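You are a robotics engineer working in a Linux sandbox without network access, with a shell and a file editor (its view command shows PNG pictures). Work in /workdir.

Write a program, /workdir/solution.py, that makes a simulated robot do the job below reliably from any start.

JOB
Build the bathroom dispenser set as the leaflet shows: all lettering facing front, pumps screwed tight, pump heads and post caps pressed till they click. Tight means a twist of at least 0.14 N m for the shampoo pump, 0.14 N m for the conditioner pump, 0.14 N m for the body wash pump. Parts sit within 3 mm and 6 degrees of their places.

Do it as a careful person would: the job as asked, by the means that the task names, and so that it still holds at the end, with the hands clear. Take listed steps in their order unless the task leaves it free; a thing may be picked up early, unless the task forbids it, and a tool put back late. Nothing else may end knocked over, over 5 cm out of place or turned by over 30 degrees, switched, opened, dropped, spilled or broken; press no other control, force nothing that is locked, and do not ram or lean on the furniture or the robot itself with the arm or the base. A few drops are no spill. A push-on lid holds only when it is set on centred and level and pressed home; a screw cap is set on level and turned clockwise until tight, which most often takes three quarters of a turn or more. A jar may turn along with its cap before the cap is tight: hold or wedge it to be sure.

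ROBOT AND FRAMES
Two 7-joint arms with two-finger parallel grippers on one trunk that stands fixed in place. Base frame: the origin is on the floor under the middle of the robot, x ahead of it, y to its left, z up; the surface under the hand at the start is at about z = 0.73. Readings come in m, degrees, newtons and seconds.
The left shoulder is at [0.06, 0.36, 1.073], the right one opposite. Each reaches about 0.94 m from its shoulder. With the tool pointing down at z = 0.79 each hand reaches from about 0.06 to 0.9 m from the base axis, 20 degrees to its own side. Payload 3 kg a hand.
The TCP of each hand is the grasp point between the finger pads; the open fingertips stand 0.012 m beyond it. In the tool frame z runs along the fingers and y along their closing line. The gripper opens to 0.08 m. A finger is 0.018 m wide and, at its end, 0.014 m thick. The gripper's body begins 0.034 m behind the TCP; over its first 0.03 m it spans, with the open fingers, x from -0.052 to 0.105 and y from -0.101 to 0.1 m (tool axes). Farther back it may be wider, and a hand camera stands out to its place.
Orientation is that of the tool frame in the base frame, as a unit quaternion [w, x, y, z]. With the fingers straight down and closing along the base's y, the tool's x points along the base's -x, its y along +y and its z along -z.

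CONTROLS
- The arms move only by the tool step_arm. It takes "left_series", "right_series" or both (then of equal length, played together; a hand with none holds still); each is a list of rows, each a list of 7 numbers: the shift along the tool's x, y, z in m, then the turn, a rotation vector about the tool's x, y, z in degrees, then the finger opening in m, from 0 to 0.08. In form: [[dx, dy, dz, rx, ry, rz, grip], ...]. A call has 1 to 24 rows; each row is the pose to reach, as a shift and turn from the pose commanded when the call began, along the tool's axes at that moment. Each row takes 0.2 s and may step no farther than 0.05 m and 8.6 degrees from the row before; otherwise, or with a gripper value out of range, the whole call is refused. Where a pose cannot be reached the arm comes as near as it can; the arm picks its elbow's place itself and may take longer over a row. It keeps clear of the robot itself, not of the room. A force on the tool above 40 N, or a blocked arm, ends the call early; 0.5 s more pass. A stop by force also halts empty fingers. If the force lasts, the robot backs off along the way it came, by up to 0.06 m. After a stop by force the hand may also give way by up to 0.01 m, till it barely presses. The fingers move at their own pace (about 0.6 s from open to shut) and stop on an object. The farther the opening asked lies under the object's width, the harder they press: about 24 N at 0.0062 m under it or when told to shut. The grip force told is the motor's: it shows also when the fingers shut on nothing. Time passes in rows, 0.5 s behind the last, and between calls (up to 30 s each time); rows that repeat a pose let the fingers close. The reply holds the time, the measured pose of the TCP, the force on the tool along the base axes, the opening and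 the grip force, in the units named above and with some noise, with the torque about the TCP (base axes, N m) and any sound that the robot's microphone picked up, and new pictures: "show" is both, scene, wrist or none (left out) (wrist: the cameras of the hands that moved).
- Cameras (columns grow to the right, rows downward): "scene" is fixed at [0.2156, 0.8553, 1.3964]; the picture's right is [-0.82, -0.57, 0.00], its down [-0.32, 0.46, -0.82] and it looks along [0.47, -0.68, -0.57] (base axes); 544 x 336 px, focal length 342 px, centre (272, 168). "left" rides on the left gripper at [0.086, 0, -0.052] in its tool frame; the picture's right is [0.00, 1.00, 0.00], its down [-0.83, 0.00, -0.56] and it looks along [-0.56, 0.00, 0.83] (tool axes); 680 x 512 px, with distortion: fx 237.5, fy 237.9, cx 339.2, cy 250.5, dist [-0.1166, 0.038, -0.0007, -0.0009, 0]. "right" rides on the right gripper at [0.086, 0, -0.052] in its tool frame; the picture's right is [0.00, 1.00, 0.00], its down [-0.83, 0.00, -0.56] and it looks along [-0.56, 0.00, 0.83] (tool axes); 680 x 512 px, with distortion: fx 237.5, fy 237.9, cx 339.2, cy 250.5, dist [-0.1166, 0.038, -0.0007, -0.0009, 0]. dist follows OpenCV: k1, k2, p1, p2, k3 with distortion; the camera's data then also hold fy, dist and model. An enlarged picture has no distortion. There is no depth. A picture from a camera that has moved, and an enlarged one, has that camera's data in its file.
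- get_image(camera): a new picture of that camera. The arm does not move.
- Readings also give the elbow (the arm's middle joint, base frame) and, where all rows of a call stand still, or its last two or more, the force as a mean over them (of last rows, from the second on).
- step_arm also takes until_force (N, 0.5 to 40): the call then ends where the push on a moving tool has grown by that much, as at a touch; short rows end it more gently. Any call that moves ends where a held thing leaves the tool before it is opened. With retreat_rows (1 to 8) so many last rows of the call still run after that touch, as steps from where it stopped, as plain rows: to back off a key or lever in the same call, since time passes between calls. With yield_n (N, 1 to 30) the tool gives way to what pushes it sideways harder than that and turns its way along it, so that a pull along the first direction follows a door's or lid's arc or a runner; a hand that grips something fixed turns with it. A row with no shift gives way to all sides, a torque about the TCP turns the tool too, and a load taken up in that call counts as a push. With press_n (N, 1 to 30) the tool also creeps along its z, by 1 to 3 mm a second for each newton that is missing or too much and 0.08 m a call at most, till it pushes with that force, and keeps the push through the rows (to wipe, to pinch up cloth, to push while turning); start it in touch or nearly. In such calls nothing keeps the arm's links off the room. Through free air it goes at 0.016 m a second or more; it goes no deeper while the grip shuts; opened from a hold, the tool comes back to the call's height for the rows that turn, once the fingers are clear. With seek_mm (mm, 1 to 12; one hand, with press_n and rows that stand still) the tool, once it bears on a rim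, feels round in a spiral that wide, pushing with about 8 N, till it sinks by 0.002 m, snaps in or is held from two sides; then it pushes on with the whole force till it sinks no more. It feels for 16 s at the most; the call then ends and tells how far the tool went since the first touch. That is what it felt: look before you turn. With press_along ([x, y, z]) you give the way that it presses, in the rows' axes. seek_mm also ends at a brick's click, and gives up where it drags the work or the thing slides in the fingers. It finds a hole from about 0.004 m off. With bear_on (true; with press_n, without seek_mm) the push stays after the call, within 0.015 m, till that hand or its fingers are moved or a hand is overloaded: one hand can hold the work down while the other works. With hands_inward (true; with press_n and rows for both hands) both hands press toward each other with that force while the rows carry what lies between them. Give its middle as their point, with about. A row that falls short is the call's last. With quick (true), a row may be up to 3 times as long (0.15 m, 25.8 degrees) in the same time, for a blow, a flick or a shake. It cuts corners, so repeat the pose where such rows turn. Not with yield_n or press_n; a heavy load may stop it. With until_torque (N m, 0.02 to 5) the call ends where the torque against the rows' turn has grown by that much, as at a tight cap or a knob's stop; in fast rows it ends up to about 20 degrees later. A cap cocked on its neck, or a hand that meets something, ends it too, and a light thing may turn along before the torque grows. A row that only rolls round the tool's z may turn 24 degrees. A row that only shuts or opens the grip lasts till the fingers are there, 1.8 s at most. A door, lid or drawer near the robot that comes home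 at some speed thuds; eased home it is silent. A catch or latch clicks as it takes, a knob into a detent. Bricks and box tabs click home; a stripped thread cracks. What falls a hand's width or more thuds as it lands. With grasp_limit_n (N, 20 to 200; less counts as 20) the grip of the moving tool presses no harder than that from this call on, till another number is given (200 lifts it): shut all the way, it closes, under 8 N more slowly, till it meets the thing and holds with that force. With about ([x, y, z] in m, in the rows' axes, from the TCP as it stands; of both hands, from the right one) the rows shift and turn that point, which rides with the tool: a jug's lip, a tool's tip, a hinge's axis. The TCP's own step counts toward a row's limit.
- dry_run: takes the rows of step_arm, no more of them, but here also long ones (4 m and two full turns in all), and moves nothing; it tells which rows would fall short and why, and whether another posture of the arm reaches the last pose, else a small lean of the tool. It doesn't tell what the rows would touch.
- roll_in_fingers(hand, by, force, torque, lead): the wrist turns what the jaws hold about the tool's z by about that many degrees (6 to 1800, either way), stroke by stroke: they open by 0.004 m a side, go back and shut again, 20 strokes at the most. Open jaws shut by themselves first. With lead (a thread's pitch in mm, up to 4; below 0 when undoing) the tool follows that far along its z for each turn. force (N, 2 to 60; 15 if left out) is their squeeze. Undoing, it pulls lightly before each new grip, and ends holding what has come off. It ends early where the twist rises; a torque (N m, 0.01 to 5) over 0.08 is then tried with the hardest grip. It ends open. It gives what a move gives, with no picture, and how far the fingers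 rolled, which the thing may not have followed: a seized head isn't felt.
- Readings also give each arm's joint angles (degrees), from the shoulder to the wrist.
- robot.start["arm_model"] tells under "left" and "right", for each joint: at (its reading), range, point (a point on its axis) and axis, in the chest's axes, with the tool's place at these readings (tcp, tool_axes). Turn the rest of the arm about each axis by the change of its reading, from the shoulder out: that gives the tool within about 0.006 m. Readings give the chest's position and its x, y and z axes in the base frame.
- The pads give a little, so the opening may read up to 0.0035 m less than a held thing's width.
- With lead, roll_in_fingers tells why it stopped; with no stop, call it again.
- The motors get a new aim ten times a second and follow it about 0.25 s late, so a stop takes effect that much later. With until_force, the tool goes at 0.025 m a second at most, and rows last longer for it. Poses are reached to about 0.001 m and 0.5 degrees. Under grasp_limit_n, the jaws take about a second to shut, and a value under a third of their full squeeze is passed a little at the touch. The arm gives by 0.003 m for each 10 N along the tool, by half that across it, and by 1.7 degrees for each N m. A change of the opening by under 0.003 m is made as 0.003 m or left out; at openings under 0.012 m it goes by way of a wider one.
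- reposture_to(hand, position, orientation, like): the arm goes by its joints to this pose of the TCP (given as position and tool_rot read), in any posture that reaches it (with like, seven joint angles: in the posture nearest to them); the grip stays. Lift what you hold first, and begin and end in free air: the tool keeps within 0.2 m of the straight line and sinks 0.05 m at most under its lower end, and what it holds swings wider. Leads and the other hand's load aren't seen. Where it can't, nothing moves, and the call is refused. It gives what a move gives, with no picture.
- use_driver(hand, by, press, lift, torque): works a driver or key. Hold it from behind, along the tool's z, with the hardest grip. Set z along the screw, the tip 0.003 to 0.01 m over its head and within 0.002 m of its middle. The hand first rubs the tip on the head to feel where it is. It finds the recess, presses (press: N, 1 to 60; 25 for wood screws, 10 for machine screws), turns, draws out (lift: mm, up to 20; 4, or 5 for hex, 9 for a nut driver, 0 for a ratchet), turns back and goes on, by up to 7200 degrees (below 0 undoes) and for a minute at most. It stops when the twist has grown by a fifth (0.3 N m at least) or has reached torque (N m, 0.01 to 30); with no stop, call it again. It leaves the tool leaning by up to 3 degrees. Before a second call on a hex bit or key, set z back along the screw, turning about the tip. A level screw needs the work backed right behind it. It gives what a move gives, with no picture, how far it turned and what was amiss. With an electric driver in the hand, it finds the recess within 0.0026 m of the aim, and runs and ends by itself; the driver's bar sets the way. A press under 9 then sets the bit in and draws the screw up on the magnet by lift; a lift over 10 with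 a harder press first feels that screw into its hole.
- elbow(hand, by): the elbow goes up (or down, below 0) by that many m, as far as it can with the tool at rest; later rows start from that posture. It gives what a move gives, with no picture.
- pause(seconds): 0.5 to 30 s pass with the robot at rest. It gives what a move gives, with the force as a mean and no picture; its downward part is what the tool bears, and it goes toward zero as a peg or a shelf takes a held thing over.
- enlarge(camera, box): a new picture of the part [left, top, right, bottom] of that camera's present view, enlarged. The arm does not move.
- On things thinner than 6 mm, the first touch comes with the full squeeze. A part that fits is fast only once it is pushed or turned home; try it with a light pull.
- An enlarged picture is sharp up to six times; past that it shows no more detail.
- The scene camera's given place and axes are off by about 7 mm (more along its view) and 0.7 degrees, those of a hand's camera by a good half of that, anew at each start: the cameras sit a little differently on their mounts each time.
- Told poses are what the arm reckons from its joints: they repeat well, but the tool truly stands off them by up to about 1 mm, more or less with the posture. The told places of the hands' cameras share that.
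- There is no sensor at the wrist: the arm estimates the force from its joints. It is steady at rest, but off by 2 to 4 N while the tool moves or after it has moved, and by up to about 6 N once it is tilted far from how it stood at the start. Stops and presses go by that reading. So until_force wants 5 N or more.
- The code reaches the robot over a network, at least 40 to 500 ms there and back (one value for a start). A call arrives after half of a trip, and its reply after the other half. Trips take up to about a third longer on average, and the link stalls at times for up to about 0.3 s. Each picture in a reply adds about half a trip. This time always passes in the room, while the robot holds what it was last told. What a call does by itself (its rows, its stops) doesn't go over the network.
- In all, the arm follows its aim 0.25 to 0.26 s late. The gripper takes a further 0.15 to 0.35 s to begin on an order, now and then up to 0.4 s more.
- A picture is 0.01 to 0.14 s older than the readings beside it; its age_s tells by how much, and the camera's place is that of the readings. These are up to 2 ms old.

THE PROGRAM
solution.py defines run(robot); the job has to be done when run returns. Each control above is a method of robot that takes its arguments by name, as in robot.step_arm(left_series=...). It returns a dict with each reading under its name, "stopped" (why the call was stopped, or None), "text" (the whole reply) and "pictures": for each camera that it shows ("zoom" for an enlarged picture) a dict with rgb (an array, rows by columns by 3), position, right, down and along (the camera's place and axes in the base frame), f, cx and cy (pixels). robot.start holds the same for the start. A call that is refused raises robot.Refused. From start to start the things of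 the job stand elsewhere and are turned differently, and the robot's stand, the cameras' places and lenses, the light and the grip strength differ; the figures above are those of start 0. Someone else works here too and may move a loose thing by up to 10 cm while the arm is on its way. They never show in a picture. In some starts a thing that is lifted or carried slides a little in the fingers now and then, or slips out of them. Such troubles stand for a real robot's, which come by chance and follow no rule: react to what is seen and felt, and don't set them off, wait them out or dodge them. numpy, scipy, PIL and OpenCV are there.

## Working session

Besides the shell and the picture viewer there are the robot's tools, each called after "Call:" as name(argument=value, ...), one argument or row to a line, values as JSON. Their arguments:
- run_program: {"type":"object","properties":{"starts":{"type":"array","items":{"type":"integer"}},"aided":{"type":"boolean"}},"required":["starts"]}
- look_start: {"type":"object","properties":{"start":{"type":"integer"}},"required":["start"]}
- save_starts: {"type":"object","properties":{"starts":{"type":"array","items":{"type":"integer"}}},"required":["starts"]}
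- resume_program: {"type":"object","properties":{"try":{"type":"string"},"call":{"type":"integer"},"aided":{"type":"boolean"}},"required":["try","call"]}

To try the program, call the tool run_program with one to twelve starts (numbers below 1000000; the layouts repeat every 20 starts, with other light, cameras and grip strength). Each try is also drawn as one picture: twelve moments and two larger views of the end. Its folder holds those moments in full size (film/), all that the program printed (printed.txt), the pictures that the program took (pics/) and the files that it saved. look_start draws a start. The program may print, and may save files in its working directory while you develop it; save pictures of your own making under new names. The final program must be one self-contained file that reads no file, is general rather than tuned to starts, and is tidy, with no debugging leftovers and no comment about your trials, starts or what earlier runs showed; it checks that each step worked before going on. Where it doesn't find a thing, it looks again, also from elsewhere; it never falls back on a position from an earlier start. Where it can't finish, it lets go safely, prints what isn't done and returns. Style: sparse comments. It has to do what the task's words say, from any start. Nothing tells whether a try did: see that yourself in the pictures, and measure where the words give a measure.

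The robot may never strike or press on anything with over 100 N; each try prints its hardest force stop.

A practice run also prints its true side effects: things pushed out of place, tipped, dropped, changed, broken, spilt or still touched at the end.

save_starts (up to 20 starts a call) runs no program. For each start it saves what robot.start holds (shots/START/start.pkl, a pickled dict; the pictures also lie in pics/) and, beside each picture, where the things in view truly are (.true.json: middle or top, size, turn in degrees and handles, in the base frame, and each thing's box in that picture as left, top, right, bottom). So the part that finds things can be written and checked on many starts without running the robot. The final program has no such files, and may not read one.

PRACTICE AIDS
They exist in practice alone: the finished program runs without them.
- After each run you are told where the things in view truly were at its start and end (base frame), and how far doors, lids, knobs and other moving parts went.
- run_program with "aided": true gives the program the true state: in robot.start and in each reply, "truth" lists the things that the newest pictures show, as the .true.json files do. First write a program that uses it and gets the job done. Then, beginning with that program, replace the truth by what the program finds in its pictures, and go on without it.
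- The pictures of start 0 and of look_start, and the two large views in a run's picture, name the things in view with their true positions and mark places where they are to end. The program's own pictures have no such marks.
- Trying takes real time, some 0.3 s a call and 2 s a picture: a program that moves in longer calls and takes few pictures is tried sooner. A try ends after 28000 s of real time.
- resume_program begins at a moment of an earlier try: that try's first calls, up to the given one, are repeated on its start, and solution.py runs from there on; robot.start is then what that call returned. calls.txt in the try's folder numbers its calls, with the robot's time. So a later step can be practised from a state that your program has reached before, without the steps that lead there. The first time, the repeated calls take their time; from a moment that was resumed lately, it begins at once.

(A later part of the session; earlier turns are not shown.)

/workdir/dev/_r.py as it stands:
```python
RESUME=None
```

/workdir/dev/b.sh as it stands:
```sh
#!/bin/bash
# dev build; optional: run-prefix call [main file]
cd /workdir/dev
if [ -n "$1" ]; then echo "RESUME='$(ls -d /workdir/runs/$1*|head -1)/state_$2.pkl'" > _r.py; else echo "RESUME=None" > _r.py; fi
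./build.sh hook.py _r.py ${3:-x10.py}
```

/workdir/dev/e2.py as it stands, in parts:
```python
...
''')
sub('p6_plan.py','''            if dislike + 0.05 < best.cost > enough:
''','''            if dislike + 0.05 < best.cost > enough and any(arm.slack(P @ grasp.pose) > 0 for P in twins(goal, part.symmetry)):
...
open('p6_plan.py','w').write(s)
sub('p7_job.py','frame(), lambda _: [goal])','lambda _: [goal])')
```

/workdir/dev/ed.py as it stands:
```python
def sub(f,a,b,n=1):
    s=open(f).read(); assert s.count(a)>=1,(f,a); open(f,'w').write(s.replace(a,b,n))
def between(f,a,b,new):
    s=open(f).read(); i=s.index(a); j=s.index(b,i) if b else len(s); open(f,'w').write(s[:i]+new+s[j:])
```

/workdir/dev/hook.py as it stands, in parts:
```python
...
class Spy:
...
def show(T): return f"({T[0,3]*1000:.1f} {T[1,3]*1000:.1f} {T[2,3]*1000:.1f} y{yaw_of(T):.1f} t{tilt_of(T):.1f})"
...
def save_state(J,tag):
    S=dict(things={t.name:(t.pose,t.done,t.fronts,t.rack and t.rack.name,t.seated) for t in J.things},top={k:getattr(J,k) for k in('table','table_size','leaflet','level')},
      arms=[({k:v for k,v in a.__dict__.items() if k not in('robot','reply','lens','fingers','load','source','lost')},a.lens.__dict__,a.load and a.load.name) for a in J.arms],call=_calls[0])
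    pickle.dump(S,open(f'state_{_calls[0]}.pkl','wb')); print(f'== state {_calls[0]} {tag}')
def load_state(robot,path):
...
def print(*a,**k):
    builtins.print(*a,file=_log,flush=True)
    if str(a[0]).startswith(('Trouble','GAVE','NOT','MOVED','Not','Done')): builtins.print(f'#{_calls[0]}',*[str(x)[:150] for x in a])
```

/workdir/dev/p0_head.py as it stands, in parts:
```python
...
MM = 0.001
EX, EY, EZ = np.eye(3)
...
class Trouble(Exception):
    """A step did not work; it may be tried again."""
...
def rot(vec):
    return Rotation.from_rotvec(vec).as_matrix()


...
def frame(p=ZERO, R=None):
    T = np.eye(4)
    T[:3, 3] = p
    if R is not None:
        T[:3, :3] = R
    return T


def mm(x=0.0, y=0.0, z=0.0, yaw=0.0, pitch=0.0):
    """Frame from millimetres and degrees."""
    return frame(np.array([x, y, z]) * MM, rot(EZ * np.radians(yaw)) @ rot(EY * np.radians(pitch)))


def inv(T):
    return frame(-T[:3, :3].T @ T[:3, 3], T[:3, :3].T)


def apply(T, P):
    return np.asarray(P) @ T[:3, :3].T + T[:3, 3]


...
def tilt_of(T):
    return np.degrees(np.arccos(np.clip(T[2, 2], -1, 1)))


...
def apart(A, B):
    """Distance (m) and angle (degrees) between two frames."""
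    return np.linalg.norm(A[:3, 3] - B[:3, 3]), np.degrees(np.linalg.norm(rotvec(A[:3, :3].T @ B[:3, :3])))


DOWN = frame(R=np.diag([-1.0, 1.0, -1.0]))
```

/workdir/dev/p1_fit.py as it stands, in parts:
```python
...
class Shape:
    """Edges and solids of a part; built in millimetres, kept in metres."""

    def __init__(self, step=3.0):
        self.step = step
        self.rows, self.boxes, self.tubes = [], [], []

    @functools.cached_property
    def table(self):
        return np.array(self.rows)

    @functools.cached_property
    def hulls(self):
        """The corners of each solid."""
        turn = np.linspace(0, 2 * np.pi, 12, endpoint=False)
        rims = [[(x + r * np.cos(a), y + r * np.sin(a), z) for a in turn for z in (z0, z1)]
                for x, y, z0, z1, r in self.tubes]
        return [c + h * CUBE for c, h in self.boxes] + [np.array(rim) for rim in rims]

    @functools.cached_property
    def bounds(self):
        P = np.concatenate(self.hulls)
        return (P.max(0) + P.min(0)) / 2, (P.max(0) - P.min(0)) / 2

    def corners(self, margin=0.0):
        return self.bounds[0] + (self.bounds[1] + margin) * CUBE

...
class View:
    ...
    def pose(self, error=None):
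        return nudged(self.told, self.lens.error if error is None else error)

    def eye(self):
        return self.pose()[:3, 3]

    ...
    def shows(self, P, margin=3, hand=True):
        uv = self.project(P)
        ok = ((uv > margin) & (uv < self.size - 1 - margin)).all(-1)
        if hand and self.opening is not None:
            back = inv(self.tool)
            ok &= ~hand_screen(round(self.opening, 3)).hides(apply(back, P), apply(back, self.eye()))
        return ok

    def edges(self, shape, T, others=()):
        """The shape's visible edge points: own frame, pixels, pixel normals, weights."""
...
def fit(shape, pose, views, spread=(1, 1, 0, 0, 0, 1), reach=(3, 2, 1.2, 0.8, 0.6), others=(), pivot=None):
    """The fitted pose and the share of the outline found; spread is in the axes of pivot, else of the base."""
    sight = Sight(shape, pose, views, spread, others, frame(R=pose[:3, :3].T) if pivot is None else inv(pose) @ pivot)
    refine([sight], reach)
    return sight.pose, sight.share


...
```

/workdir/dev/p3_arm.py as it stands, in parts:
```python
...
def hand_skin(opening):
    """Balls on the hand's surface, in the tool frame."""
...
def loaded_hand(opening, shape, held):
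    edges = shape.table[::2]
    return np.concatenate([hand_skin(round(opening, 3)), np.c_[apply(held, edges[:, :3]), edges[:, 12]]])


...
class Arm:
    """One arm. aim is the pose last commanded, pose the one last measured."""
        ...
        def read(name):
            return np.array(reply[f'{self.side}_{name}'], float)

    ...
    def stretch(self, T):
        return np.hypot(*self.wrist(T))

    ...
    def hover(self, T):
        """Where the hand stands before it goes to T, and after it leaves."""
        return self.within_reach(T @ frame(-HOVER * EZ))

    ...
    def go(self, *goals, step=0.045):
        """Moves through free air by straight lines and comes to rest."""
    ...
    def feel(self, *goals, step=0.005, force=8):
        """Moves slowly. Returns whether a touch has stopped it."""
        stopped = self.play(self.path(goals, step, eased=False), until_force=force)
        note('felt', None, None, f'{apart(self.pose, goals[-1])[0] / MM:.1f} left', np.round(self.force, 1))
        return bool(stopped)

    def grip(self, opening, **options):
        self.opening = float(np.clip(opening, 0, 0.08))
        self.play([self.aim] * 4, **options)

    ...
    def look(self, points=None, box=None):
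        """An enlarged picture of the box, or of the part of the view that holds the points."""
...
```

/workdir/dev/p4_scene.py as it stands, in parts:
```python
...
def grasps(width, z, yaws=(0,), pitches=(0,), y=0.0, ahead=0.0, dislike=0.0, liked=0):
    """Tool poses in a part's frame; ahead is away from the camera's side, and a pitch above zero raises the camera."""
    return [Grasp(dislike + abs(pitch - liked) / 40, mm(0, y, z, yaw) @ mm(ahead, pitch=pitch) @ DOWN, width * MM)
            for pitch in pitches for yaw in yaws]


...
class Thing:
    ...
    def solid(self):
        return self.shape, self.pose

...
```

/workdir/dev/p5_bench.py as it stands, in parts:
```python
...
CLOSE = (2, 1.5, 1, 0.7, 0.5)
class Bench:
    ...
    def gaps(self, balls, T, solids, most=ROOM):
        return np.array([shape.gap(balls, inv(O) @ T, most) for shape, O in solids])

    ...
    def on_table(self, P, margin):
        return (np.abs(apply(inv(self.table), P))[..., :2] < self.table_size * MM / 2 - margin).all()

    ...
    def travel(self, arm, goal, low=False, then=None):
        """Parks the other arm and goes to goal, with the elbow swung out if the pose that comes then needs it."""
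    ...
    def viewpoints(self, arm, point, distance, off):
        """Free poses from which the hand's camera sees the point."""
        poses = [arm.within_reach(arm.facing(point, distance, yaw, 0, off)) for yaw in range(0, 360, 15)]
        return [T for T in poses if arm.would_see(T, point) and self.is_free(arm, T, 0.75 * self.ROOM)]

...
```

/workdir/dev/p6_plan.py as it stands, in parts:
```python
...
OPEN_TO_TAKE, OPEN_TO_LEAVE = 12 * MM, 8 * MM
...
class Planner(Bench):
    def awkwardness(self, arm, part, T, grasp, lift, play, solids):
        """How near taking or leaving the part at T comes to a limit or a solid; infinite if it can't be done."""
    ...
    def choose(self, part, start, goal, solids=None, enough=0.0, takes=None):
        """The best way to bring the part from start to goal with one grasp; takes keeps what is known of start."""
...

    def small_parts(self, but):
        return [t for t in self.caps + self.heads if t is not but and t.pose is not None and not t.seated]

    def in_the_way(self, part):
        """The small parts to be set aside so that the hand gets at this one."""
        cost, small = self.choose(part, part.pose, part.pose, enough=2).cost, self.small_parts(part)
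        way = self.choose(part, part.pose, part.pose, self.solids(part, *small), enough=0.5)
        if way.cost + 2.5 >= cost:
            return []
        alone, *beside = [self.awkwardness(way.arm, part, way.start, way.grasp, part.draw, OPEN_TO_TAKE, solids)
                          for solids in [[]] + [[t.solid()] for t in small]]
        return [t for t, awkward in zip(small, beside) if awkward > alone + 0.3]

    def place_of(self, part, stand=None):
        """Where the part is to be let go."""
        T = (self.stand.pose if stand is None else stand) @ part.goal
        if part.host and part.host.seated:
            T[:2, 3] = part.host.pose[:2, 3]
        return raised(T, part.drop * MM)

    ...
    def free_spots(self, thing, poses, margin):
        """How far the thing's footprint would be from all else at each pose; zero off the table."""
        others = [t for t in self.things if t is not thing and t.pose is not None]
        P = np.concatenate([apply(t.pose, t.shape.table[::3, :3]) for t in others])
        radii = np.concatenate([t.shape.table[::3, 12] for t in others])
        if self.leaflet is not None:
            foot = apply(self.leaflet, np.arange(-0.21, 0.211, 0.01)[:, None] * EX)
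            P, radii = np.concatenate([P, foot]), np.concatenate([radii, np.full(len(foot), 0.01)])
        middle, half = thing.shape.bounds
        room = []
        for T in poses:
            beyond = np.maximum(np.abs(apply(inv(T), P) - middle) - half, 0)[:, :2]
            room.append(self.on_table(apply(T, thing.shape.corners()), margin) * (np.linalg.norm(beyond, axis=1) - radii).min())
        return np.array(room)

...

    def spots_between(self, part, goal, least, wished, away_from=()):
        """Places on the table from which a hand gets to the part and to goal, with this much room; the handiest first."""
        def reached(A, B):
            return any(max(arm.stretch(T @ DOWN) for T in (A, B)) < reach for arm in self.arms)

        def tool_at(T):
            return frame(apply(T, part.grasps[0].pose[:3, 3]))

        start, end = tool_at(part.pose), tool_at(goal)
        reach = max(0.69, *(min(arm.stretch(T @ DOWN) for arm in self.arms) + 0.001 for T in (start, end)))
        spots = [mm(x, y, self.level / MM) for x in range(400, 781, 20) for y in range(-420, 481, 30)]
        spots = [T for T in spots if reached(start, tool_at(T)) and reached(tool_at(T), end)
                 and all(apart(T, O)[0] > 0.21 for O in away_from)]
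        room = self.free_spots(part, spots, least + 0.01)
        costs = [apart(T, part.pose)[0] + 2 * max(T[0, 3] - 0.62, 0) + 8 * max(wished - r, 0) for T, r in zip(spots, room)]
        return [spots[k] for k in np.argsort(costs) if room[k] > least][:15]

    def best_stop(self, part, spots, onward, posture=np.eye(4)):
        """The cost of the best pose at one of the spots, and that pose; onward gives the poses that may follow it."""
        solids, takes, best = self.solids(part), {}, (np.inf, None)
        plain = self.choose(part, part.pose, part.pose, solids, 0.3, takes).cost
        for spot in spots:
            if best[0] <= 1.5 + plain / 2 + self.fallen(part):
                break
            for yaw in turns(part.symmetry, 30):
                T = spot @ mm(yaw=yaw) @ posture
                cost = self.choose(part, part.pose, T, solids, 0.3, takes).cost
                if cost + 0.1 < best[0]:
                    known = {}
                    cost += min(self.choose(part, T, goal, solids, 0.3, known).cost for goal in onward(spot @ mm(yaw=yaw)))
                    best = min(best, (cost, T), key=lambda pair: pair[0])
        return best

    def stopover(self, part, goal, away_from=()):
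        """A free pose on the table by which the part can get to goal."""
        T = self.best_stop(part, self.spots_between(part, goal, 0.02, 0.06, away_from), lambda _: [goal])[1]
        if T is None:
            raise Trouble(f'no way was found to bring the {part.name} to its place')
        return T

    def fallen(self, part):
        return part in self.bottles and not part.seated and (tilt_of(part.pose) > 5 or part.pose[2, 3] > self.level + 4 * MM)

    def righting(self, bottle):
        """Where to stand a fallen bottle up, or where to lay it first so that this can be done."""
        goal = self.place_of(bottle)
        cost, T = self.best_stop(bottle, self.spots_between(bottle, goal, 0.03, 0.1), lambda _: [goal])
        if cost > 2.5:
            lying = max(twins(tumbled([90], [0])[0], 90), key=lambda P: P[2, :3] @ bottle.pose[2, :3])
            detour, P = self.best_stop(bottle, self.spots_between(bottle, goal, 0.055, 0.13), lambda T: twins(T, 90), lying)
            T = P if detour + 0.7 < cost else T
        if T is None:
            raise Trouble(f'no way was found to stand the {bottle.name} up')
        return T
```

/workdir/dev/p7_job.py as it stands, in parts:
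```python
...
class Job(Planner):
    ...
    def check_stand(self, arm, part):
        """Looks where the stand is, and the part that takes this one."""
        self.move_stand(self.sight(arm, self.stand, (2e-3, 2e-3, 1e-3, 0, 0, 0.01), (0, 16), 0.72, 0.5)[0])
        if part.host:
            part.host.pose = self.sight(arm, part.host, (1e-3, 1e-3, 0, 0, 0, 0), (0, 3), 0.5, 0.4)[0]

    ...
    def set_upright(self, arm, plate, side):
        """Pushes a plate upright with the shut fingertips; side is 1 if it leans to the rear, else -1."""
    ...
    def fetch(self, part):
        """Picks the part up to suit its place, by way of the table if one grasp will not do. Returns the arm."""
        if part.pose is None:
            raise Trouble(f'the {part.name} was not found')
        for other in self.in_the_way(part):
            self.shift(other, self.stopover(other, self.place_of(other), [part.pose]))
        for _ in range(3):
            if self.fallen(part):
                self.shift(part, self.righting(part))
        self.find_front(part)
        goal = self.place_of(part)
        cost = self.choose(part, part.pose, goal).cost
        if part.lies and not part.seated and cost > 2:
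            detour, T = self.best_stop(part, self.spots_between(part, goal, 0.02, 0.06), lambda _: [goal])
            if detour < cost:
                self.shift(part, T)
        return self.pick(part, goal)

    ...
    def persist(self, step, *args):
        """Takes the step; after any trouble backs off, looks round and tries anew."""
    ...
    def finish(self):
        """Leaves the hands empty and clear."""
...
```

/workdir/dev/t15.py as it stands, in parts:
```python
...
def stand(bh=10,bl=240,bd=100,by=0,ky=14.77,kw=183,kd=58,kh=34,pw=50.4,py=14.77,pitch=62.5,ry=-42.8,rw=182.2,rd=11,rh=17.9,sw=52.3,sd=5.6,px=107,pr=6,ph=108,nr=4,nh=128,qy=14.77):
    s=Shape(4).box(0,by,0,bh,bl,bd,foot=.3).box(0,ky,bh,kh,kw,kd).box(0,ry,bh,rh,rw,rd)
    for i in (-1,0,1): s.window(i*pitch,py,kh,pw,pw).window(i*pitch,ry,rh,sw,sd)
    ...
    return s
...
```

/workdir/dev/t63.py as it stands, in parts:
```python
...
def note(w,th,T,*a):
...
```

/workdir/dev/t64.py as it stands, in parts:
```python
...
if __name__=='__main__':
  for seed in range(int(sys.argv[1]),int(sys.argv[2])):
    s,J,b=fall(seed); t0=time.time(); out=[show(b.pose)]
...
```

```bash
cd /workdir/dev; cat > e3.py <<'EOF'
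from ed import *
sub('p1_fit.py','''    @functools.cached_property
    def hulls(self):''','''    @functools.cached_property
    def balls(self):
        """Rows of x, y, z and radius along the edges."""
        return self.table[::2][:, [0, 1, 2, 12]]

    @functools.cached_property
    def hulls(self):''')
sub('p3_arm.py','''    edges = shape.table[::2]
    return np.concatenate([hand_skin(round(opening, 3)), np.c_[apply(held, edges[:, :3]), edges[:, 12]]])
''','''    return np.concatenate([hand_skin(round(opening, 3)), np.c_[apply(held, shape.balls[:, :3]), shape.balls[:, 3]]])
''')
sub('p6_plan.py','''        P = np.concatenate([apply(t.pose, t.shape.table[::3, :3]) for t in others])
        radii = np.concatenate([t.shape.table[::3, 12] for t in others])
''','''        P = np.concatenate([apply(t.pose, t.shape.balls[:, :3]) for t in others])
        radii = np.concatenate([t.shape.balls[:, 3] for t in others])
''')
sub('p6_plan.py','''                cost = self.choose(part, part.pose, T, solids, 0.3, takes).cost
                if cost + 0.1 < best[0]:
''','''                if self.gaps(part.shape.balls, T, solids[1:]).min() < 0.01 or not self.on_table(apply(T, part.shape.corners()), 0.02):
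                    continue
                cost = self.choose(part, part.pose, T, solids, 0.3, takes).cost
                if cost + 0.1 < best[0]:
''')
between('p6_plan.py','    def spots_between(','    def best_stop(','''    def spots_between(self, part, goal, wished, away_from=()):
        """Free places on the table from which a hand gets to the part and to goal; the handiest and roomiest first."""
        def reached(A, B):
            return any(max(arm.stretch(A), arm.stretch(B)) < reach for arm in self.arms)

        def tool_at(T):
            return frame(apply(T, part.grasps[0].pose[:3, 3])) @ DOWN

        start, end = tool_at(part.pose), tool_at(goal)
        reach = max(0.69, *(min(arm.stretch(T) for arm in self.arms) + 0.001 for T in (start, end)))
        spots = [mm(x, y, self.level / MM) for x in range(400, 781, 20) for y in range(-420, 481, 30)]
        spots = [T for T in spots if reached(start, tool_at(T)) and reached(tool_at(T), end)
                 and all(apart(T, O)[0] > 0.21 for O in away_from)]
        room = self.free_spots(part, spots, 0.03)
        costs = [apart(T, part.pose)[0] + 2 * max(T[0, 3] - 0.62, 0) + 8 * max(wished - r, 0) for T, r in zip(spots, room)]
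        return [spots[k] for k in np.argsort(costs) if room[k] > 0.02][:15]

''')
s=open('p6_plan.py').read()
s=s.replace('goal, 0.02, 0.06, away_from)','goal, 0.06, away_from)').replace('''        goal = self.place_of(bottle)
        cost, T = self.best_stop(bottle, self.spots_between(bottle, goal, 0.03, 0.1), lambda _: [goal])
''','''        goal = self.place_of(bottle)
        spots = self.spots_between(bottle, goal, 0.12)
        cost, T = self.best_stop(bottle, spots, lambda _: [goal])
''').replace('self.spots_between(bottle, goal, 0.055, 0.13), lambda T','spots, lambda T')
open('p6_plan.py','w').write(s)
sub('p7_job.py','goal, 0.02, 0.06)','goal, 0.06)')
between('p6_plan.py','    def small_parts(','    def place_of(','''    def small_parts(self, but):
        """The loose parts that may be set aside for the sake of this one."""
        parts = self.caps + self.heads + (self.bottles if self.fallen(but) else [])
        return [t for t in parts if t is not but and t.pose is not None and not t.seated and not self.fallen(t)]

    def in_the_way(self, part):
        """The small parts to be set aside so that the hand gets at this one."""
        cost, small = self.choose(part, part.pose, part.pose, enough=2).cost, self.small_parts(part)
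        way = self.choose(part, part.pose, part.pose, self.solids(part, *small), enough=0.5)
        if way.cost + 2.5 >= cost:
            return []
        alone, *beside = [self.awkwardness(way.arm, part, way.start, way.grasp, part.draw, OPEN_TO_TAKE, solids)
                          for solids in [[]] + [[t.solid()] for t in small]]
        return [t for t, awkward in zip(small, beside) if awkward > alone + 0.3]

''')
sub('p6_plan.py','''        return part in self.bottles and not part.seated and (tilt_of(part.pose) > 5 or part.pose[2, 3] > self.level + 4 * MM)
''','''        if part not in self.bottles or part.seated or part.pose is None:
            return False
        return tilt_of(part.pose) > 5 or part.pose[2, 3] > self.level + 4 * MM
''')
EOF
python3 e3.py; sed -i 's/for seed in range(int(sys.argv\[1\]),int(sys.argv\[2\])):/for seed in (map(int,sys.argv[2:]) if sys.argv[1]=="l" else range(int(sys.argv[1]),int(sys.argv[2]))):/' t64.py
(timeout 400 python3 t64.py l 9 13 34 43 > /tmp/f0.txt 2>&1 & timeout 400 python3 t64.py l 45 50 53 > /tmp/f1.txt 2>&1; wait; cat /tmp/f0.txt /tmp/f1.txt)
```

```text
9 19 (697.46 121.05 753.99 yaw -4.41 tilt 88.00) <body wash bottle aside> l0.2 lay lift 0 lean 2/0 l1.5 up lift 80 lean 35/55 23
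13 18 (735.19 222.81 749.90 yaw -65.63 tilt 56.00) <conditioner bottle aside> l0.6 lay lift 0 lean 34/0 l1.4 up lift 32 lean 35/55 25
34 7 (781.35 33.73 752.55 yaw -47.35 tilt 70.00) FAIL 1
43 10 (856.15 242.75 754.00 yaw 7.21 tilt 90.00) <body wash bottle aside> l1.3 lay lift 0 lean 18/18 l1.5 up lift 32 lean 35/55 33
45 18 (600.01 78.21 753.87 yaw -85.09 tilt 84.00) FAIL 2
50 3 (752.97 277.32 754.00 yaw 40.12 tilt 90.00) l0.0 lay lift 80 lean 0/0 l1.5 up lift 36 lean 45/45 18
53 0 (789.27 156.91 752.83 yaw 7.33 tilt 72.00) l0.0 lay lift 76 lean 18/0 l1.7 up lift 80 lean 35/55 23
```

```bash
cd /workdir/dev; for s in 10 16 17; do echo == $s; grep -E "== state|Trouble|MOVED" ../runs/032_start$s/log.txt | cut -c1-170 | head -20; done; cat > x15.py <<'EOF'
def run(robot):
    robot=Spy(robot)
    J=robot.job=load_state(robot,RESUME)
    J.stale=True
    try:
        for p in J.bottles:
            if not p.done: J.persist(J.install,p)
    except (Trouble,robot.Refused) as t: print('GAVE UP',t); save_state(J,'gave up')
    J.finish()
    print('NOT PLACED',[p.name for p in J.bottles if not p.done])
EOF
```

```text
== 10
== state 56 before shampoo bottle
== state 82 before conditioner bottle
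Trouble: the conditioner bottle slipped out of the fingers.
== state 120 before conditioner bottle
== state 146 before body wash bottle
Trouble: the body wash bottle slipped out of the fingers.
MOVED t367 body wash bottle by 6 [0.662, -0.081, 0.756] y-14.0 -> [0.656, -0.08, 0.754] y101.0 tilt 90
== state 182 before body wash bottle
Trouble: no way was found to bring the body wash bottle to its place.
== state 205 before body wash bottle
Trouble: no way was found to bring the body wash bottle to its place.
== state 229 before body wash bottle
Trouble: no way was found to bring the body wash bottle to its place.
== state 253 before body wash bottle
Trouble: no way was found to bring the body wash bottle to its place.
== state 276 before body wash bottle
Trouble: no way was found to bring the body wash bottle to its place.
== state 276 gave up
== 16
Trouble: the left arm fell short by 100 mm and 34 degrees.
== state 104 before shampoo bottle
== state 137 before conditioner bottle
== state 163 before body wash bottle
MOVED t432 body wash name plate by 2 [0.378, 0.293, 0.748] y-73.0 -> [0.376, 0.293, 0.748] y-73.0 tilt 13
Trouble: the body wash bottle slipped out of the fingers.
== state 193 before body wash bottle
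Trouble: the body wash bottle is not where it was.
== state 221 before body wash bottle
Trouble: the body wash bottle is not where it was.
== state 247 before body wash bottle
Trouble: the body wash bottle is not where it was.
== state 274 before body wash bottle
Trouble: the body wash bottle is not where it was.
== state 300 before body wash bottle
Trouble: the body wash bottle is not where it was.
== state 303 gave up
== 17
== state 56 before shampoo bottle
Trouble: the shampoo bottle slipped out of the fingers.
MOVED t207 shampoo bottle by 20 [0.634, 0.098, 0.778] y-120.0 -> [0.648, 0.09, 0.767] y-121.0 tilt 76
== state 142 before shampoo bottle
Trouble: the shampoo bottle was not found.
== state 210 before shampoo bottle
Trouble: the shampoo bottle was not found.
== state 279 before shampoo bottle
Trouble: the shampoo bottle was not found.
== state 347 before shampoo bottle
Trouble: the shampoo bottle was not found.
== state 371 before shampoo bottle
Trouble: no way was found to bring the shampoo bottle to its place.
== state 371 gave up
```

```bash
cd /workdir/dev; ./b.sh 032_start10 182 x15.py
```

```text
2092 ../solution.py
```

Call:
resume_program(
  try="032_start10",
  call=182,
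  aided=true,
)

```text
start 10: the program ran to its end; ended at 715 s after 123 calls; force stops 0; side effects: none; picture: runs/034_start10/film.png
truly, at the start (base frame, m): dispenser stand middle [0.694, -0.049, 0.794], turned 49.0 degrees; shampoo bottle middle [0.728, 0.135, 0.791], turned 118.0 degrees; shampoo name plate middle [0.499, 0.288, 0.748], turned -94.0 degrees; conditioner bottle middle [0.809, 0.246, 0.791], turned 71.0 degrees; conditioner name plate middle [0.493, 0.206, 0.748], turned -94.0 degrees; body wash bottle middle [0.854, 0.354, 0.791], turned -53.0 degrees; body wash name plate middle [0.504, 0.37, 0.748], turned -94.0 degrees; lock bar middle [0.596, 0.279, 0.746], turned -98.0 degrees; shampoo pump middle [0.731, -0.302, 0.806], turned -98.0 degrees; shampoo pump head middle [0.593, -0.422, 0.74], turned -55.0 degrees; conditioner pump middle [0.723, -0.359, 0.806], turned -98.0 degrees; conditioner pump head middle [0.491, -0.234, 0.74], turned -88.0 degrees; body wash pump middle [0.715, -0.416, 0.806], turned -98.0 degrees; body wash pump head middle [0.512, -0.365, 0.74], turned -93.0 degrees; post cap middle [0.57, -0.28, 0.739], turned 82.0 degrees; post cap middle [0.627, -0.241, 0.739], turned -136.0 degrees
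truly, at the end (base frame, m): dispenser stand middle [0.542, -0.02, 0.794], turned -90.0 degrees; shampoo bottle middle [0.557, 0.042, 0.803], turned -90.0 degrees; shampoo name plate middle [0.499, 0.288, 0.748], turned -94.0 degrees; conditioner bottle middle [0.557, -0.019, 0.803], turned -90.0 degrees; conditioner name plate middle [0.493, 0.206, 0.748], turned -94.0 degrees; body wash bottle middle [0.558, -0.082, 0.803], turned -90.0 degrees; body wash name plate middle [0.504, 0.37, 0.748], turned -94.0 degrees; lock bar middle [0.596, 0.279, 0.746], turned -98.0 degrees; shampoo pump middle [0.731, -0.302, 0.806], turned -98.0 degrees; shampoo pump head middle [0.593, -0.422, 0.74], turned -55.0 degrees; conditioner pump middle [0.723, -0.359, 0.806], turned -98.0 degrees; conditioner pump head middle [0.491, -0.234, 0.74], turned -88.0 degrees; body wash pump middle [0.715, -0.416, 0.806], turned -98.0 degrees; body wash pump head middle [0.512, -0.365, 0.74], turned -93.0 degrees; post cap middle [0.57, -0.28, 0.739], turned 82.0 degrees; post cap middle [0.627, -0.241, 0.739], turned -136.0 degrees
#219 Trouble: the body wash bottle slipped out of the fingers.
#220 MOVED t519 body wash bottle by 14 [0.671, -0.092, 0.76] y-164.0 -> [0.683, -0.095, 0.754] y-166.0 tilt 90
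#305 NOT PLACED []
```

```bash
cd /workdir/dev; cut -c1-200 ../runs/034_start10/log.txt | grep -v -E "felt|bears|holdfits|cand" | head -80
```

```text
      #185 reposture_to {} stopped: None {}
      #187 reposture_to {} stopped: None {}
      #195 reposture_to {} stopped: None {}
      #200 reposture_to {} stopped: None {}
      #208 reposture_to {} stopped: None {}
  #211 v10 t466 c3 found stand (541.8 -19.5 730.4 y-89.7 t0.0) 0.823  | err -0.2 0.5 -0.1 y0.3 truetilt 0
  #211 v10 t466 c18 found left post cap (570.3 -280.0 730.6 y-10.7 t0.0)  | err 0.3 -0.0 1.1 y-0.0 truetilt 0
  #211 v10 t466 c18 found right post cap (627.3 -241.1 730.6 y-7.0 t0.0)  | err 0.3 -0.1 1.1 y-0.0 truetilt 0
== state 211 before body wash bottle
  #211 v10 t466 c48 pick body wash bottle (671.8 -19.8 754.6 y-104.9 t90.0) left 0.412 (-10.0 0.0 74.0 y180.0 t90.0) -23 
  #215 v11 t508 c48 sight body wash bottle (671.7 -20.4 754.1 y-105.1 t90.0) 0.783  | err -0.4 -0.2 0.1 y-26.1 truetilt 90
  #217 v11 t514 c48 gripped   47.700 24.000 
      #219 step_arm {} stopped: stopped in row 7 (left hand): the held thing left the tool {'heard': 'thud'}
Trouble: the body wash bottle slipped out of the fingers.
MOVED t519 body wash bottle by 14 [0.671, -0.092, 0.76] y-164.0 -> [0.683, -0.095, 0.754] y-166.0 tilt 90
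  #221 v12 t519 c49 sight body wash bottle (676.0 -19.7 754.1 y-96.3 t90.0) 0.114  | err -13.8 13.8 0.1 y-20.3 truetilt 90
  #222 v13 t519 c50 sight body wash bottle (681.2 -36.7 754.1 y-93.2 t90.0) 0.119  | err -5.2 -3.5 0.1 y-17.2 truetilt 90
      #226 reposture_to {} stopped: None {}
      #245 reposture_to {} stopped: None {}
  #248 v23 t569 c53 found stand (541.8 -19.6 730.4 y-89.7 t0.0) 0.827  | err -0.2 0.4 -0.1 y0.3 truetilt 0
  #248 v23 t569 c60 found body wash bottle (668.5 -35.7 753.7 y29.2 t90.1)  | err 0.3 -0.8 -0.4 y15.2 truetilt 90
  #248 v23 t569 c66 found left post cap (627.3 -241.0 730.6 y-5.5 t0.0)  | err 0.3 0.0 1.1 y0.0 truetilt 0
  #248 v23 t569 c66 found right post cap (570.4 -280.1 730.6 y-0.3 t0.0)  | err 0.4 -0.1 1.1 y-0.0 truetilt 0
  #248 v23 t569 c66 face body wash bottle (668.5 -35.7 753.7 y29.2 t90.1) 0.004 358.590 
  #248 v23 t569 c67 face body wash bottle (668.5 -35.7 753.7 y-166.2 t90.1) 0.050 406.507 
== state 248 before body wash bottle
  #248 v23 t569 c68 pick body wash bottle (668.5 -35.7 753.7 y-166.2 t90.1) right 1.985 (-0.0 -2.0 110.0 y-90.0 t125.0) -130 
      #250 reposture_to {} stopped: None {}
  #254 v24 t604 c69 sight body wash bottle (668.7 -35.7 754.1 y-166.3 t90.1) 0.776  | err 0.3 -0.8 -0.0 y-0.3 truetilt 90
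  #256 v24 t610 c69 gripped   23.100 24.100 
  #261 v25 t626 c71 sight body wash bottle (720.3 -30.1 758.6 y29.9 t0.2) 0.748 hold (-0.2 -0.5 -1.0 y-0.2 t0.3)  | err 0.1 -0.1 0.4 y-0.1 truetilt 0
  #266 v26 t634 c71 sight body wash bottle (718.7 -28.1 730.4 y32.1 t0.0) 0.479  | err -0.3 0.9 1.3 y2.1 truetilt 0
  #267 v27 t634 c71 sight body wash bottle (718.6 -28.0 730.5 y32.2 t0.0) 0.494  | err -0.4 1.0 1.4 y2.2 truetilt 0
  #267 v27 t634 c72 pick body wash bottle (718.7 -28.1 730.4 y32.1 t0.0) left 0.113 (0.0 0.0 110.0 y180.0 t180.0) 108 
      #269 reposture_to {} stopped: None {}
      #272 reposture_to {} stopped: None {}
  #275 v28 t658 c72 sight body wash bottle (718.6 -29.0 730.3 y29.5 t0.0) 0.780  | err -0.4 -0.0 1.1 y-0.5 truetilt 0
  #277 v28 t663 c72 gripped   23.400 24.000 
  #281 v29 t671 c74 sight body wash bottle (627.8 -81.2 776.8 y-89.4 t0.1) 0.703 hold (-0.2 -0.1 -0.5 y0.2 t0.1)  | err -0.1 0.8 0.6 y-0.4 truetilt 0
  #282 v30 t671 c74 sight stand (541.6 -19.4 730.3 y-89.7 t0.0) 0.675  | err -0.4 0.6 -0.2 y0.3 truetilt 0
  #283 v31 t671 c75 sight stand (541.6 -19.4 730.3 y-89.7 t0.0) 0.691  | err -0.4 0.6 -0.2 y0.3 truetilt 0
  #299 v32 t698 c75 sight body wash bottle (558.5 -81.7 742.3 y-89.7 t0.0) 0.733 placed (0.4 0.6 0.1 y0.0 t0.0)  | err 0.5 0.3 1.2 y0.3 truetilt 0
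      #302 reposture_to {} stopped: None {}
      #305 reposture_to {} stopped: None {}
NOT PLACED []
```

View /workdir/runs/034_start10/film.png

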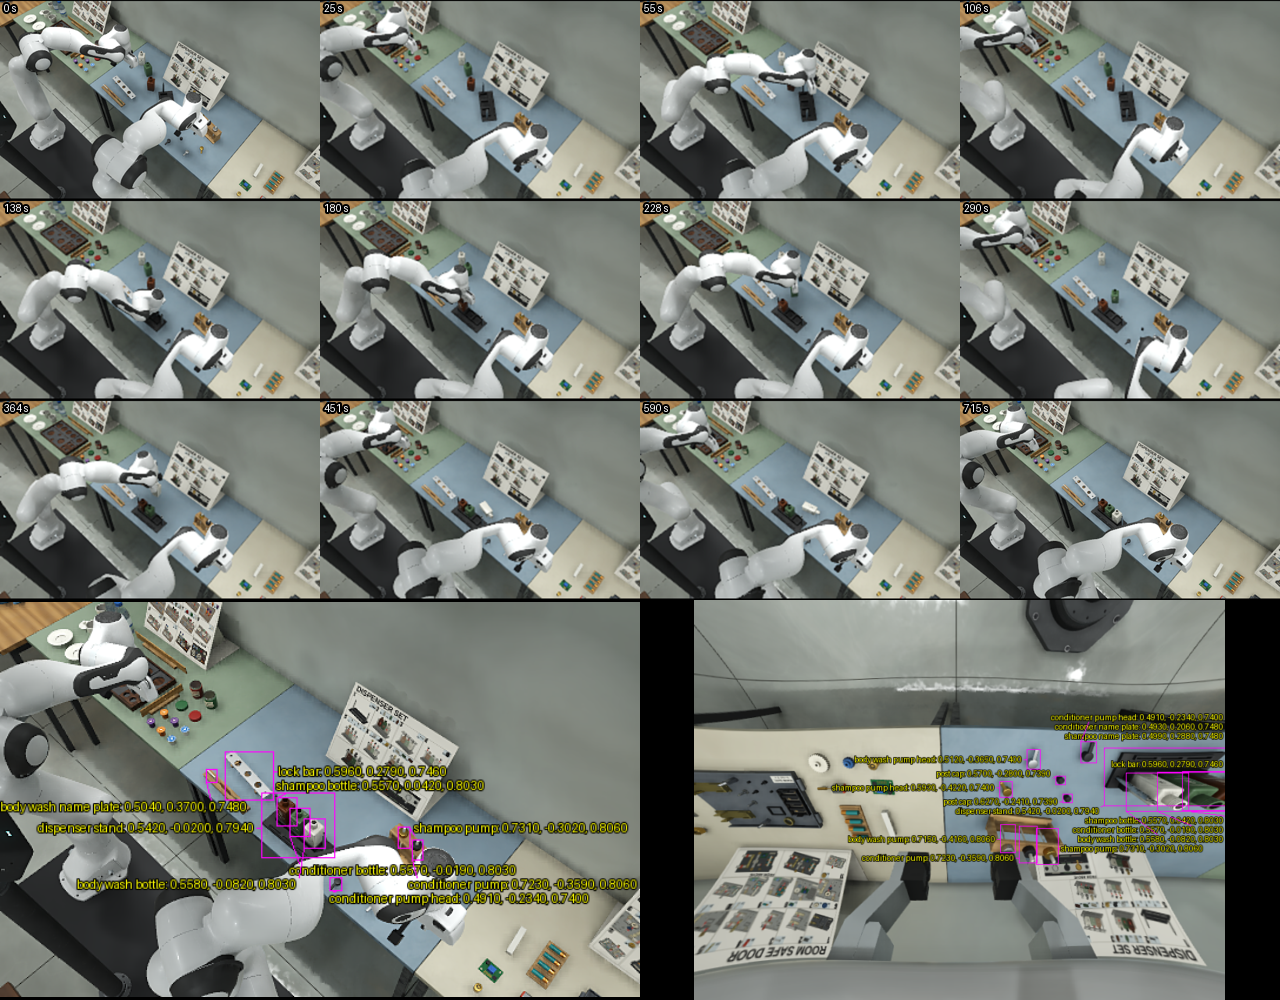

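```bash
cd /workdir/dev; ./b.sh 032_start17 142 x15.py
```

```text
2092 ../solution.py
```

Call:
resume_program(
  try="032_start17",
  call=142,
  aided=true,
)

```text
start 17: the program ran to its end; ended at 776 s after 137 calls; force stops 0; side effects: none; picture: runs/035_start17/film.png
truly, at the start (base frame, m): dispenser stand middle [0.57, 0.105, 0.794], turned 105.0 degrees; shampoo bottle middle [0.687, 0.283, 0.791], turned 55.0 degrees; shampoo name plate middle [0.447, 0.371, 0.748], turned -89.0 degrees; conditioner bottle middle [0.453, 0.547, 0.791], turned 146.0 degrees; conditioner name plate middle [0.448, 0.289, 0.748], turned -89.0 degrees; body wash bottle middle [0.676, 0.373, 0.791], turned -142.0 degrees; body wash name plate middle [0.445, 0.453, 0.748], turned -89.0 degrees; lock bar middle [0.546, 0.438, 0.746], turned -100.0 degrees; shampoo pump middle [0.617, -0.098, 0.806], turned -100.0 degrees; shampoo pump head middle [0.484, -0.294, 0.74], turned -146.0 degrees; conditioner pump middle [0.606, -0.155, 0.806], turned -100.0 degrees; conditioner pump head middle [0.405, -0.073, 0.74], turned 155.0 degrees; body wash pump middle [0.596, -0.212, 0.806], turned -100.0 degrees; body wash pump head middle [0.45, -0.22, 0.74], turned -116.0 degrees; post cap middle [0.419, -0.151, 0.739], turned -88.0 degrees; post cap middle [0.53, -0.196, 0.739], turned -71.0 degrees
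truly, at the end (base frame, m): dispenser stand middle [0.54, 0.081, 0.794], turned -120.0 degrees; shampoo bottle middle [0.585, 0.126, 0.803], turned -120.0 degrees; shampoo name plate middle [0.447, 0.371, 0.748], turned -89.0 degrees; conditioner bottle middle [0.554, 0.073, 0.803], turned -121.0 degrees; conditioner name plate middle [0.448, 0.289, 0.748], turned -89.0 degrees; body wash bottle middle [0.523, 0.019, 0.803], turned -120.0 degrees; body wash name plate middle [0.445, 0.453, 0.748], turned -89.0 degrees; lock bar middle [0.546, 0.438, 0.746], turned -100.0 degrees; shampoo pump middle [0.617, -0.098, 0.806], turned -100.0 degrees; shampoo pump head middle [0.484, -0.294, 0.74], turned -146.0 degrees; conditioner pump middle [0.606, -0.155, 0.806], turned -100.0 degrees; conditioner pump head middle [0.405, -0.073, 0.74], turned 155.0 degrees; body wash pump middle [0.596, -0.212, 0.806], turned -100.0 degrees; body wash pump head middle [0.45, -0.22, 0.74], turned -116.0 degrees; post cap middle [0.419, -0.151, 0.739], turned -88.0 degrees; post cap middle [0.53, -0.196, 0.739], turned -71.0 degrees
#279 NOT PLACED []
```

```bash
cd /workdir/dev; cut -c1-200 ../runs/035_start17/log.txt | grep -v -E "felt|bears|holdfits|cand|reposture" | head -24;  ./b.sh 032_start16 193 x15.py
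```

```text
  #166 v10 t504 c2 found stand (539.9 80.8 730.8 y-120.0 t0.0) 0.830  | err -0.1 -0.2 0.3 y-0.0 truetilt 0
  #166 v10 t504 c9 found shampoo bottle (698.9 59.6 752.4 y144.9 t76.1)  | err -0.8 0.2 0.3 y-4.1 truetilt 76
  #166 v10 t504 c18 face shampoo bottle (698.9 59.6 752.4 y-35.1 t76.1) 0.007 476.570 
  #166 v10 t504 c18 face shampoo bottle (698.9 59.6 752.4 y59.0 t76.1) 0.004 473.684 
== state 166 before shampoo bottle
  #166 v10 t504 c20 pick shampoo bottle (698.9 59.6 752.4 y144.9 t76.1) right 1.417 (-20.0 0.0 80.0 y180.0 t125.0) 60 
  #172 v11 t540 c20 sight shampoo bottle (698.8 60.3 752.4 y145.2 t76.1) 0.790  | err -1.0 0.7 0.3 y-3.8 truetilt 76
  #174 v11 t546 c20 gripped   47.900 24.000 
  #181 v12 t569 c23 sight shampoo bottle (758.6 -300.0 761.1 y90.3 t0.1) 0.781 hold (-0.3 0.9 0.8 y0.2 t0.2)  | err 0.7 1.0 1.9 y-0.7 truetilt 1
  #186 v13 t578 c23 sight shampoo bottle (759.6 -299.9 730.6 y91.4 t0.0) 0.872  | err -0.4 0.1 1.5 y1.4 truetilt 0
  #191 v14 t591 c24 sight shampoo bottle (760.6 -301.0 730.6 y93.8 t0.0) 0.601  | err 0.6 -1.0 1.5 y3.8 truetilt 0
  #192 v15 t591 c24 sight shampoo bottle (760.5 -300.5 730.6 y90.7 t0.0) 0.836  | err 0.5 -0.5 1.5 y0.7 truetilt 0
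  #192 v15 t591 c24 face shampoo bottle (760.5 -300.5 730.6 y90.7 t0.0) 0.005 1054.225 
  #192 v15 t591 c24 pick shampoo bottle (760.5 -300.5 730.6 y-179.3 t0.0) right 0.000 (0.0 0.0 110.0 y-0.0 t180.0) -49 
  #195 v16 t602 c24 sight shampoo bottle (760.6 -299.9 730.4 y-179.6 t0.0) 0.780  | err 0.6 0.1 1.3 y0.4 truetilt 0
  #197 v16 t608 c24 gripped   23.200 24.000 
  #201 v17 t617 c26 sight shampoo bottle (645.3 91.5 777.5 y-120.1 t0.2) 0.862 hold (0.1 -0.1 0.0 y-0.0 t0.0)  | err 0.4 0.7 1.3 y-0.1 truetilt 0
  #202 v18 t617 c26 sight stand (540.2 80.9 730.9 y-120.0 t0.0) 0.794  | err 0.2 -0.1 0.4 y0.0 truetilt 0
  #218 v19 t645 c27 sight shampoo bottle (584.8 126.5 742.6 y-119.8 t0.0) 0.863 placed (0.2 -0.2 -0.4 y0.2 t0.0)  | err -0.2 0.5 1.4 y0.2 truetilt 0
== state 218 before conditioner bottle
  #223 v20 t660 c28 sight conditioner bottle (453.6 546.9 730.7 y55.4 t0.0) 0.817  | err 0.6 -0.1 1.6 y-0.6 truetilt 0
  #223 v20 t660 c28 face conditioner bottle (453.6 546.9 730.7 y145.4 t0.0) 0.114 931.954 
  #223 v20 t660 c28 pick conditioner bottle (453.6 546.9 730.7 y145.4 t0.0) left 0.000 (0.0 0.0 110.0 y-0.0 t180.0) -15 
  #225 v21 t664 c28 sight conditioner bottle (453.6 546.8 730.7 y146.5 t0.0) 0.708  | err 0.6 -0.2 1.6 y0.5 truetilt 0
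2092 ../solution.py
```

Call:
resume_program(
  try="032_start16",
  call=193,
  aided=true,
)

```text
start 16: the program ran to its end; ended at 656 s after 75 calls; force stops 0; side effects: none; picture: runs/036_start16/film.png
truly, at the start (base frame, m): dispenser stand middle [0.522, -0.154, 0.794], turned -17.0 degrees; shampoo bottle middle [0.615, 0.36, 0.791], turned 66.0 degrees; shampoo name plate middle [0.402, 0.215, 0.748], turned -73.0 degrees; conditioner bottle middle [0.599, 0.249, 0.791], turned 19.0 degrees; conditioner name plate middle [0.425, 0.136, 0.748], turned -73.0 degrees; body wash bottle middle [0.396, -0.023, 0.791], turned 105.0 degrees; body wash name plate middle [0.378, 0.293, 0.748], turned -73.0 degrees; lock bar middle [0.542, 0.081, 0.746], turned -83.0 degrees; shampoo pump middle [0.561, -0.318, 0.806], turned -79.0 degrees; shampoo pump head middle [0.396, -0.48, 0.74], turned -97.0 degrees; conditioner pump middle [0.571, -0.375, 0.806], turned -79.0 degrees; conditioner pump head middle [0.363, -0.304, 0.74], turned -114.0 degrees; body wash pump middle [0.582, -0.432, 0.806], turned -79.0 degrees; body wash pump head middle [0.396, -0.421, 0.74], turned -64.0 degrees; post cap middle [0.483, -0.366, 0.739], turned -105.0 degrees; post cap middle [0.416, -0.338, 0.739], turned -87.0 degrees
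truly, at the end (base frame, m): dispenser stand middle [0.459, -0.101, 0.794], turned -70.0 degrees; shampoo bottle middle [0.453, -0.036, 0.803], turned -70.0 degrees; shampoo name plate middle [0.401, 0.215, 0.748], turned -73.0 degrees; conditioner bottle middle [0.475, -0.095, 0.803], turned -70.0 degrees; conditioner name plate middle [0.425, 0.136, 0.748], turned -73.0 degrees; body wash bottle middle [0.495, -0.154, 0.803], turned -70.0 degrees; body wash name plate middle [0.376, 0.293, 0.748], turned -73.0 degrees; lock bar middle [0.542, 0.081, 0.746], turned -83.0 degrees; shampoo pump middle [0.561, -0.318, 0.806], turned -79.0 degrees; shampoo pump head middle [0.396, -0.48, 0.74], turned -97.0 degrees; conditioner pump middle [0.571, -0.375, 0.806], turned -79.0 degrees; conditioner pump head middle [0.363, -0.304, 0.74], turned -114.0 degrees; body wash pump middle [0.582, -0.432, 0.806], turned -79.0 degrees; body wash pump head middle [0.396, -0.421, 0.74], turned -64.0 degrees; post cap middle [0.483, -0.366, 0.739], turned -105.0 degrees; post cap middle [0.416, -0.338, 0.739], turned -87.0 degrees
#268 NOT PLACED []
```

```bash
cd /workdir/dev; cat > e4.py <<'EOF'
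from ed import *
between('p7_job.py','    def set_upright(','    def fetch(','''    def set_upright(self, arm, plate, side, extra):
        """Pushes a plate upright, and extra mm on, with the shut fingertips; side is 1 if it leans to the rear, else -1."""
        contact, height = (mm(9, 0, 5), 28) if side > 0 else (mm(-9, 0, 12), 25)

        def tips(y, z):
            return self.stand.pose @ plate.goal @ mm(0, side * y, height + z, 90, -33) @ DOWN @ inv(contact)

        arm.grip(0)
        self.travel(arm, tips(10, 12), then=tips(10, 0))
        arm.feel(tips(10, 0), tips(2 - extra, 0), step=0.002)
        arm.go(tips(7, 0), tips(7, 12), step=0.005)
        arm.go(arm.hover(arm.aim))
        arm.opening = 0.08

    def look_down_on(self, arm, plate):
        """Brings the camera steeply over a plate, from where its lean shows."""
        place = self.stand.pose @ plate.goal
        poses = [T for distance in (0.24, 0.28) for T in self.viewpoints(arm, place[:3, 3], distance, 15)
                 if apply(inv(place), arm.eye(T))[1] < -0.01]
        if poses:
            self.travel(arm, min(poses, key=lambda T: T[2, 3] + apart(T, arm.aim)[1] / 3000))
        self.check_stand(arm, plate)

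    def inspect(self, arm, part):
        """How the part sits against its place, seen from here or else from other sides; None if it is not there."""
        if part in self.plates:
            self.look_down_on(arm, part)
            offsets = [frame(0.004 * EZ, rot(EX * lean)) @ mm(z=-4) for lean in (0, -0.18, 0.18)]
            spread = (2e-3, 7e-4, 5e-4, 0.1, 0, 0.03)
        else:
            offsets, spread = [mm(z=z) for z in (0, 4, 8)], (2e-3, 2e-3, 2e-3, 0, 0, 0.05 * bool(part.outline))
        place, been = self.stand.pose @ part.goal, [arm.aim]
        while True:
            view, others = arm.look(apply(place, part.shape.corners(0.005))), self.solids(part)[1:]
            fits = [fit(part.shape, place @ D, [view], spread, CLOSE, others, place @ D) for D in offsets]
            T, share = max(fits, key=lambda pair: pair[1] - 20 * (pair[0][2, 3] - place[2, 3]))
            note('sight', part, T, share, 'placed', show(inv(place) @ T), *[f'{s:.2f}/{tilt_of(G):.1f}' for G, s in fits])
            if share > 0.45:
                return inv(place) @ T
            poses = [P for P in self.viewpoints(arm, apply(place, part.shape.bounds[0]), 0.2, 0)
                     if all(apart(P, B)[1] > 25 for B in been)]
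            if len(been) == 3 or not poses:
                return None
            been.append(min(poses, key=lambda P: arm.eye(P) @ place[:3, 1]))
            self.travel(arm, been[-1])

    def confirm(self, arm, part):
        """Looks whether the part sits in its place, and sets a leaning plate upright."""
        D = self.inspect(arm, part)
        for extra in (0.5, 1.5, 0.0, 2.5):
            if part in self.plates and D is not None and tilt_of(D) > 4.5:
                self.set_upright(arm, part, np.sign(D[1, 2]), extra)
                D = self.inspect(arm, part)
        part.seated = D is not None
        part.pose = self.stand.pose @ part.goal @ D if part.seated else None
        part.done = part.seated and np.linalg.norm(D[:3, 3]) < 3 * MM and apart(D, frame())[1] < 6
        if not part.done:
            raise Trouble(f'the {part.name} does not sit in its place')

''')
EOF
python3 e4.py; grep "== state" ../runs/036_start16/log.txt; cat > x16.py <<'EOF'
def run(robot):
    robot=Spy(robot)
    J=robot.job=load_state(robot,RESUME)
    try:
        for p in J.bottles+J.parts[-3:]:
            if not p.done: J.persist(J.install,p)
        save_state(J,'plates in')
        arm=min(J.arms,key=Arm.parked)
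        for p,side in zip(J.plates*2,(1,-1,1,-1,1,-1)):
            print('LEAN IT',p.name,side)
            J.set_upright(arm,p,side,5.0)
            J.confirm(arm,p)
    except (Trouble,robot.Refused) as t: print('GAVE UP',t); save_state(J,'gave up')
    J.finish()
EOF
```

```text
== state 222 before body wash bottle
```

```bash
cd /workdir/dev; ./b.sh 036_start16 222 x16.py
```

```text
2106 ../solution.py
```

Call:
resume_program(
  try="036_start16",
  call=222,
  aided=true,
)

```text
start 16: the program ran to its end; ended at 1330 s after 328 calls; force stops 0; side effects: none; picture: runs/037_start16/film.png
truly, at the start (base frame, m): dispenser stand middle [0.522, -0.154, 0.794], turned -17.0 degrees; shampoo bottle middle [0.615, 0.36, 0.791], turned 66.0 degrees; shampoo name plate middle [0.402, 0.215, 0.748], turned -73.0 degrees; conditioner bottle middle [0.599, 0.249, 0.791], turned 19.0 degrees; conditioner name plate middle [0.425, 0.136, 0.748], turned -73.0 degrees; body wash bottle middle [0.396, -0.023, 0.791], turned 105.0 degrees; body wash name plate middle [0.378, 0.293, 0.748], turned -73.0 degrees; lock bar middle [0.542, 0.081, 0.746], turned -83.0 degrees; shampoo pump middle [0.561, -0.318, 0.806], turned -79.0 degrees; shampoo pump head middle [0.396, -0.48, 0.74], turned -97.0 degrees; conditioner pump middle [0.571, -0.375, 0.806], turned -79.0 degrees; conditioner pump head middle [0.363, -0.304, 0.74], turned -114.0 degrees; body wash pump middle [0.582, -0.432, 0.806], turned -79.0 degrees; body wash pump head middle [0.396, -0.421, 0.74], turned -64.0 degrees; post cap middle [0.483, -0.366, 0.739], turned -105.0 degrees; post cap middle [0.416, -0.338, 0.739], turned -87.0 degrees
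truly, at the end (base frame, m): dispenser stand middle [0.459, -0.101, 0.794], turned -70.0 degrees; shampoo bottle middle [0.453, -0.036, 0.803], turned -70.0 degrees; shampoo name plate middle [0.4, -0.056, 0.756], turned -69.0 degrees; conditioner bottle middle [0.475, -0.095, 0.803], turned -70.0 degrees; conditioner name plate middle [0.425, 0.136, 0.748], turned -73.0 degrees; body wash bottle middle [0.496, -0.154, 0.803], turned -70.0 degrees; body wash name plate middle [0.386, -0.191, 0.732], turned -100.0 degrees; lock bar middle [0.542, 0.081, 0.746], turned -83.0 degrees; shampoo pump middle [0.561, -0.318, 0.806], turned -79.0 degrees; shampoo pump head middle [0.396, -0.48, 0.74], turned -97.0 degrees; conditioner pump middle [0.571, -0.375, 0.806], turned -79.0 degrees; conditioner pump head middle [0.363, -0.304, 0.74], turned -114.0 degrees; body wash pump middle [0.582, -0.432, 0.806], turned -79.0 degrees; body wash pump head middle [0.396, -0.421, 0.74], turned -64.0 degrees; post cap middle [0.483, -0.366, 0.739], turned -105.0 degrees; post cap middle [0.416, -0.338, 0.739], turned -87.0 degrees
#374 Trouble: the body wash name plate does not sit in its place.
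#409 Trouble: the body wash name plate was not gripped.
#443 Trouble: the body wash name plate was not gripped.
#476 Trouble: the body wash name plate was not gripped.
#511 Trouble: the body wash name plate was not gripped.
#544 Trouble: the body wash name plate was not gripped.
#544 GAVE UP the body wash name plate was not gripped
```

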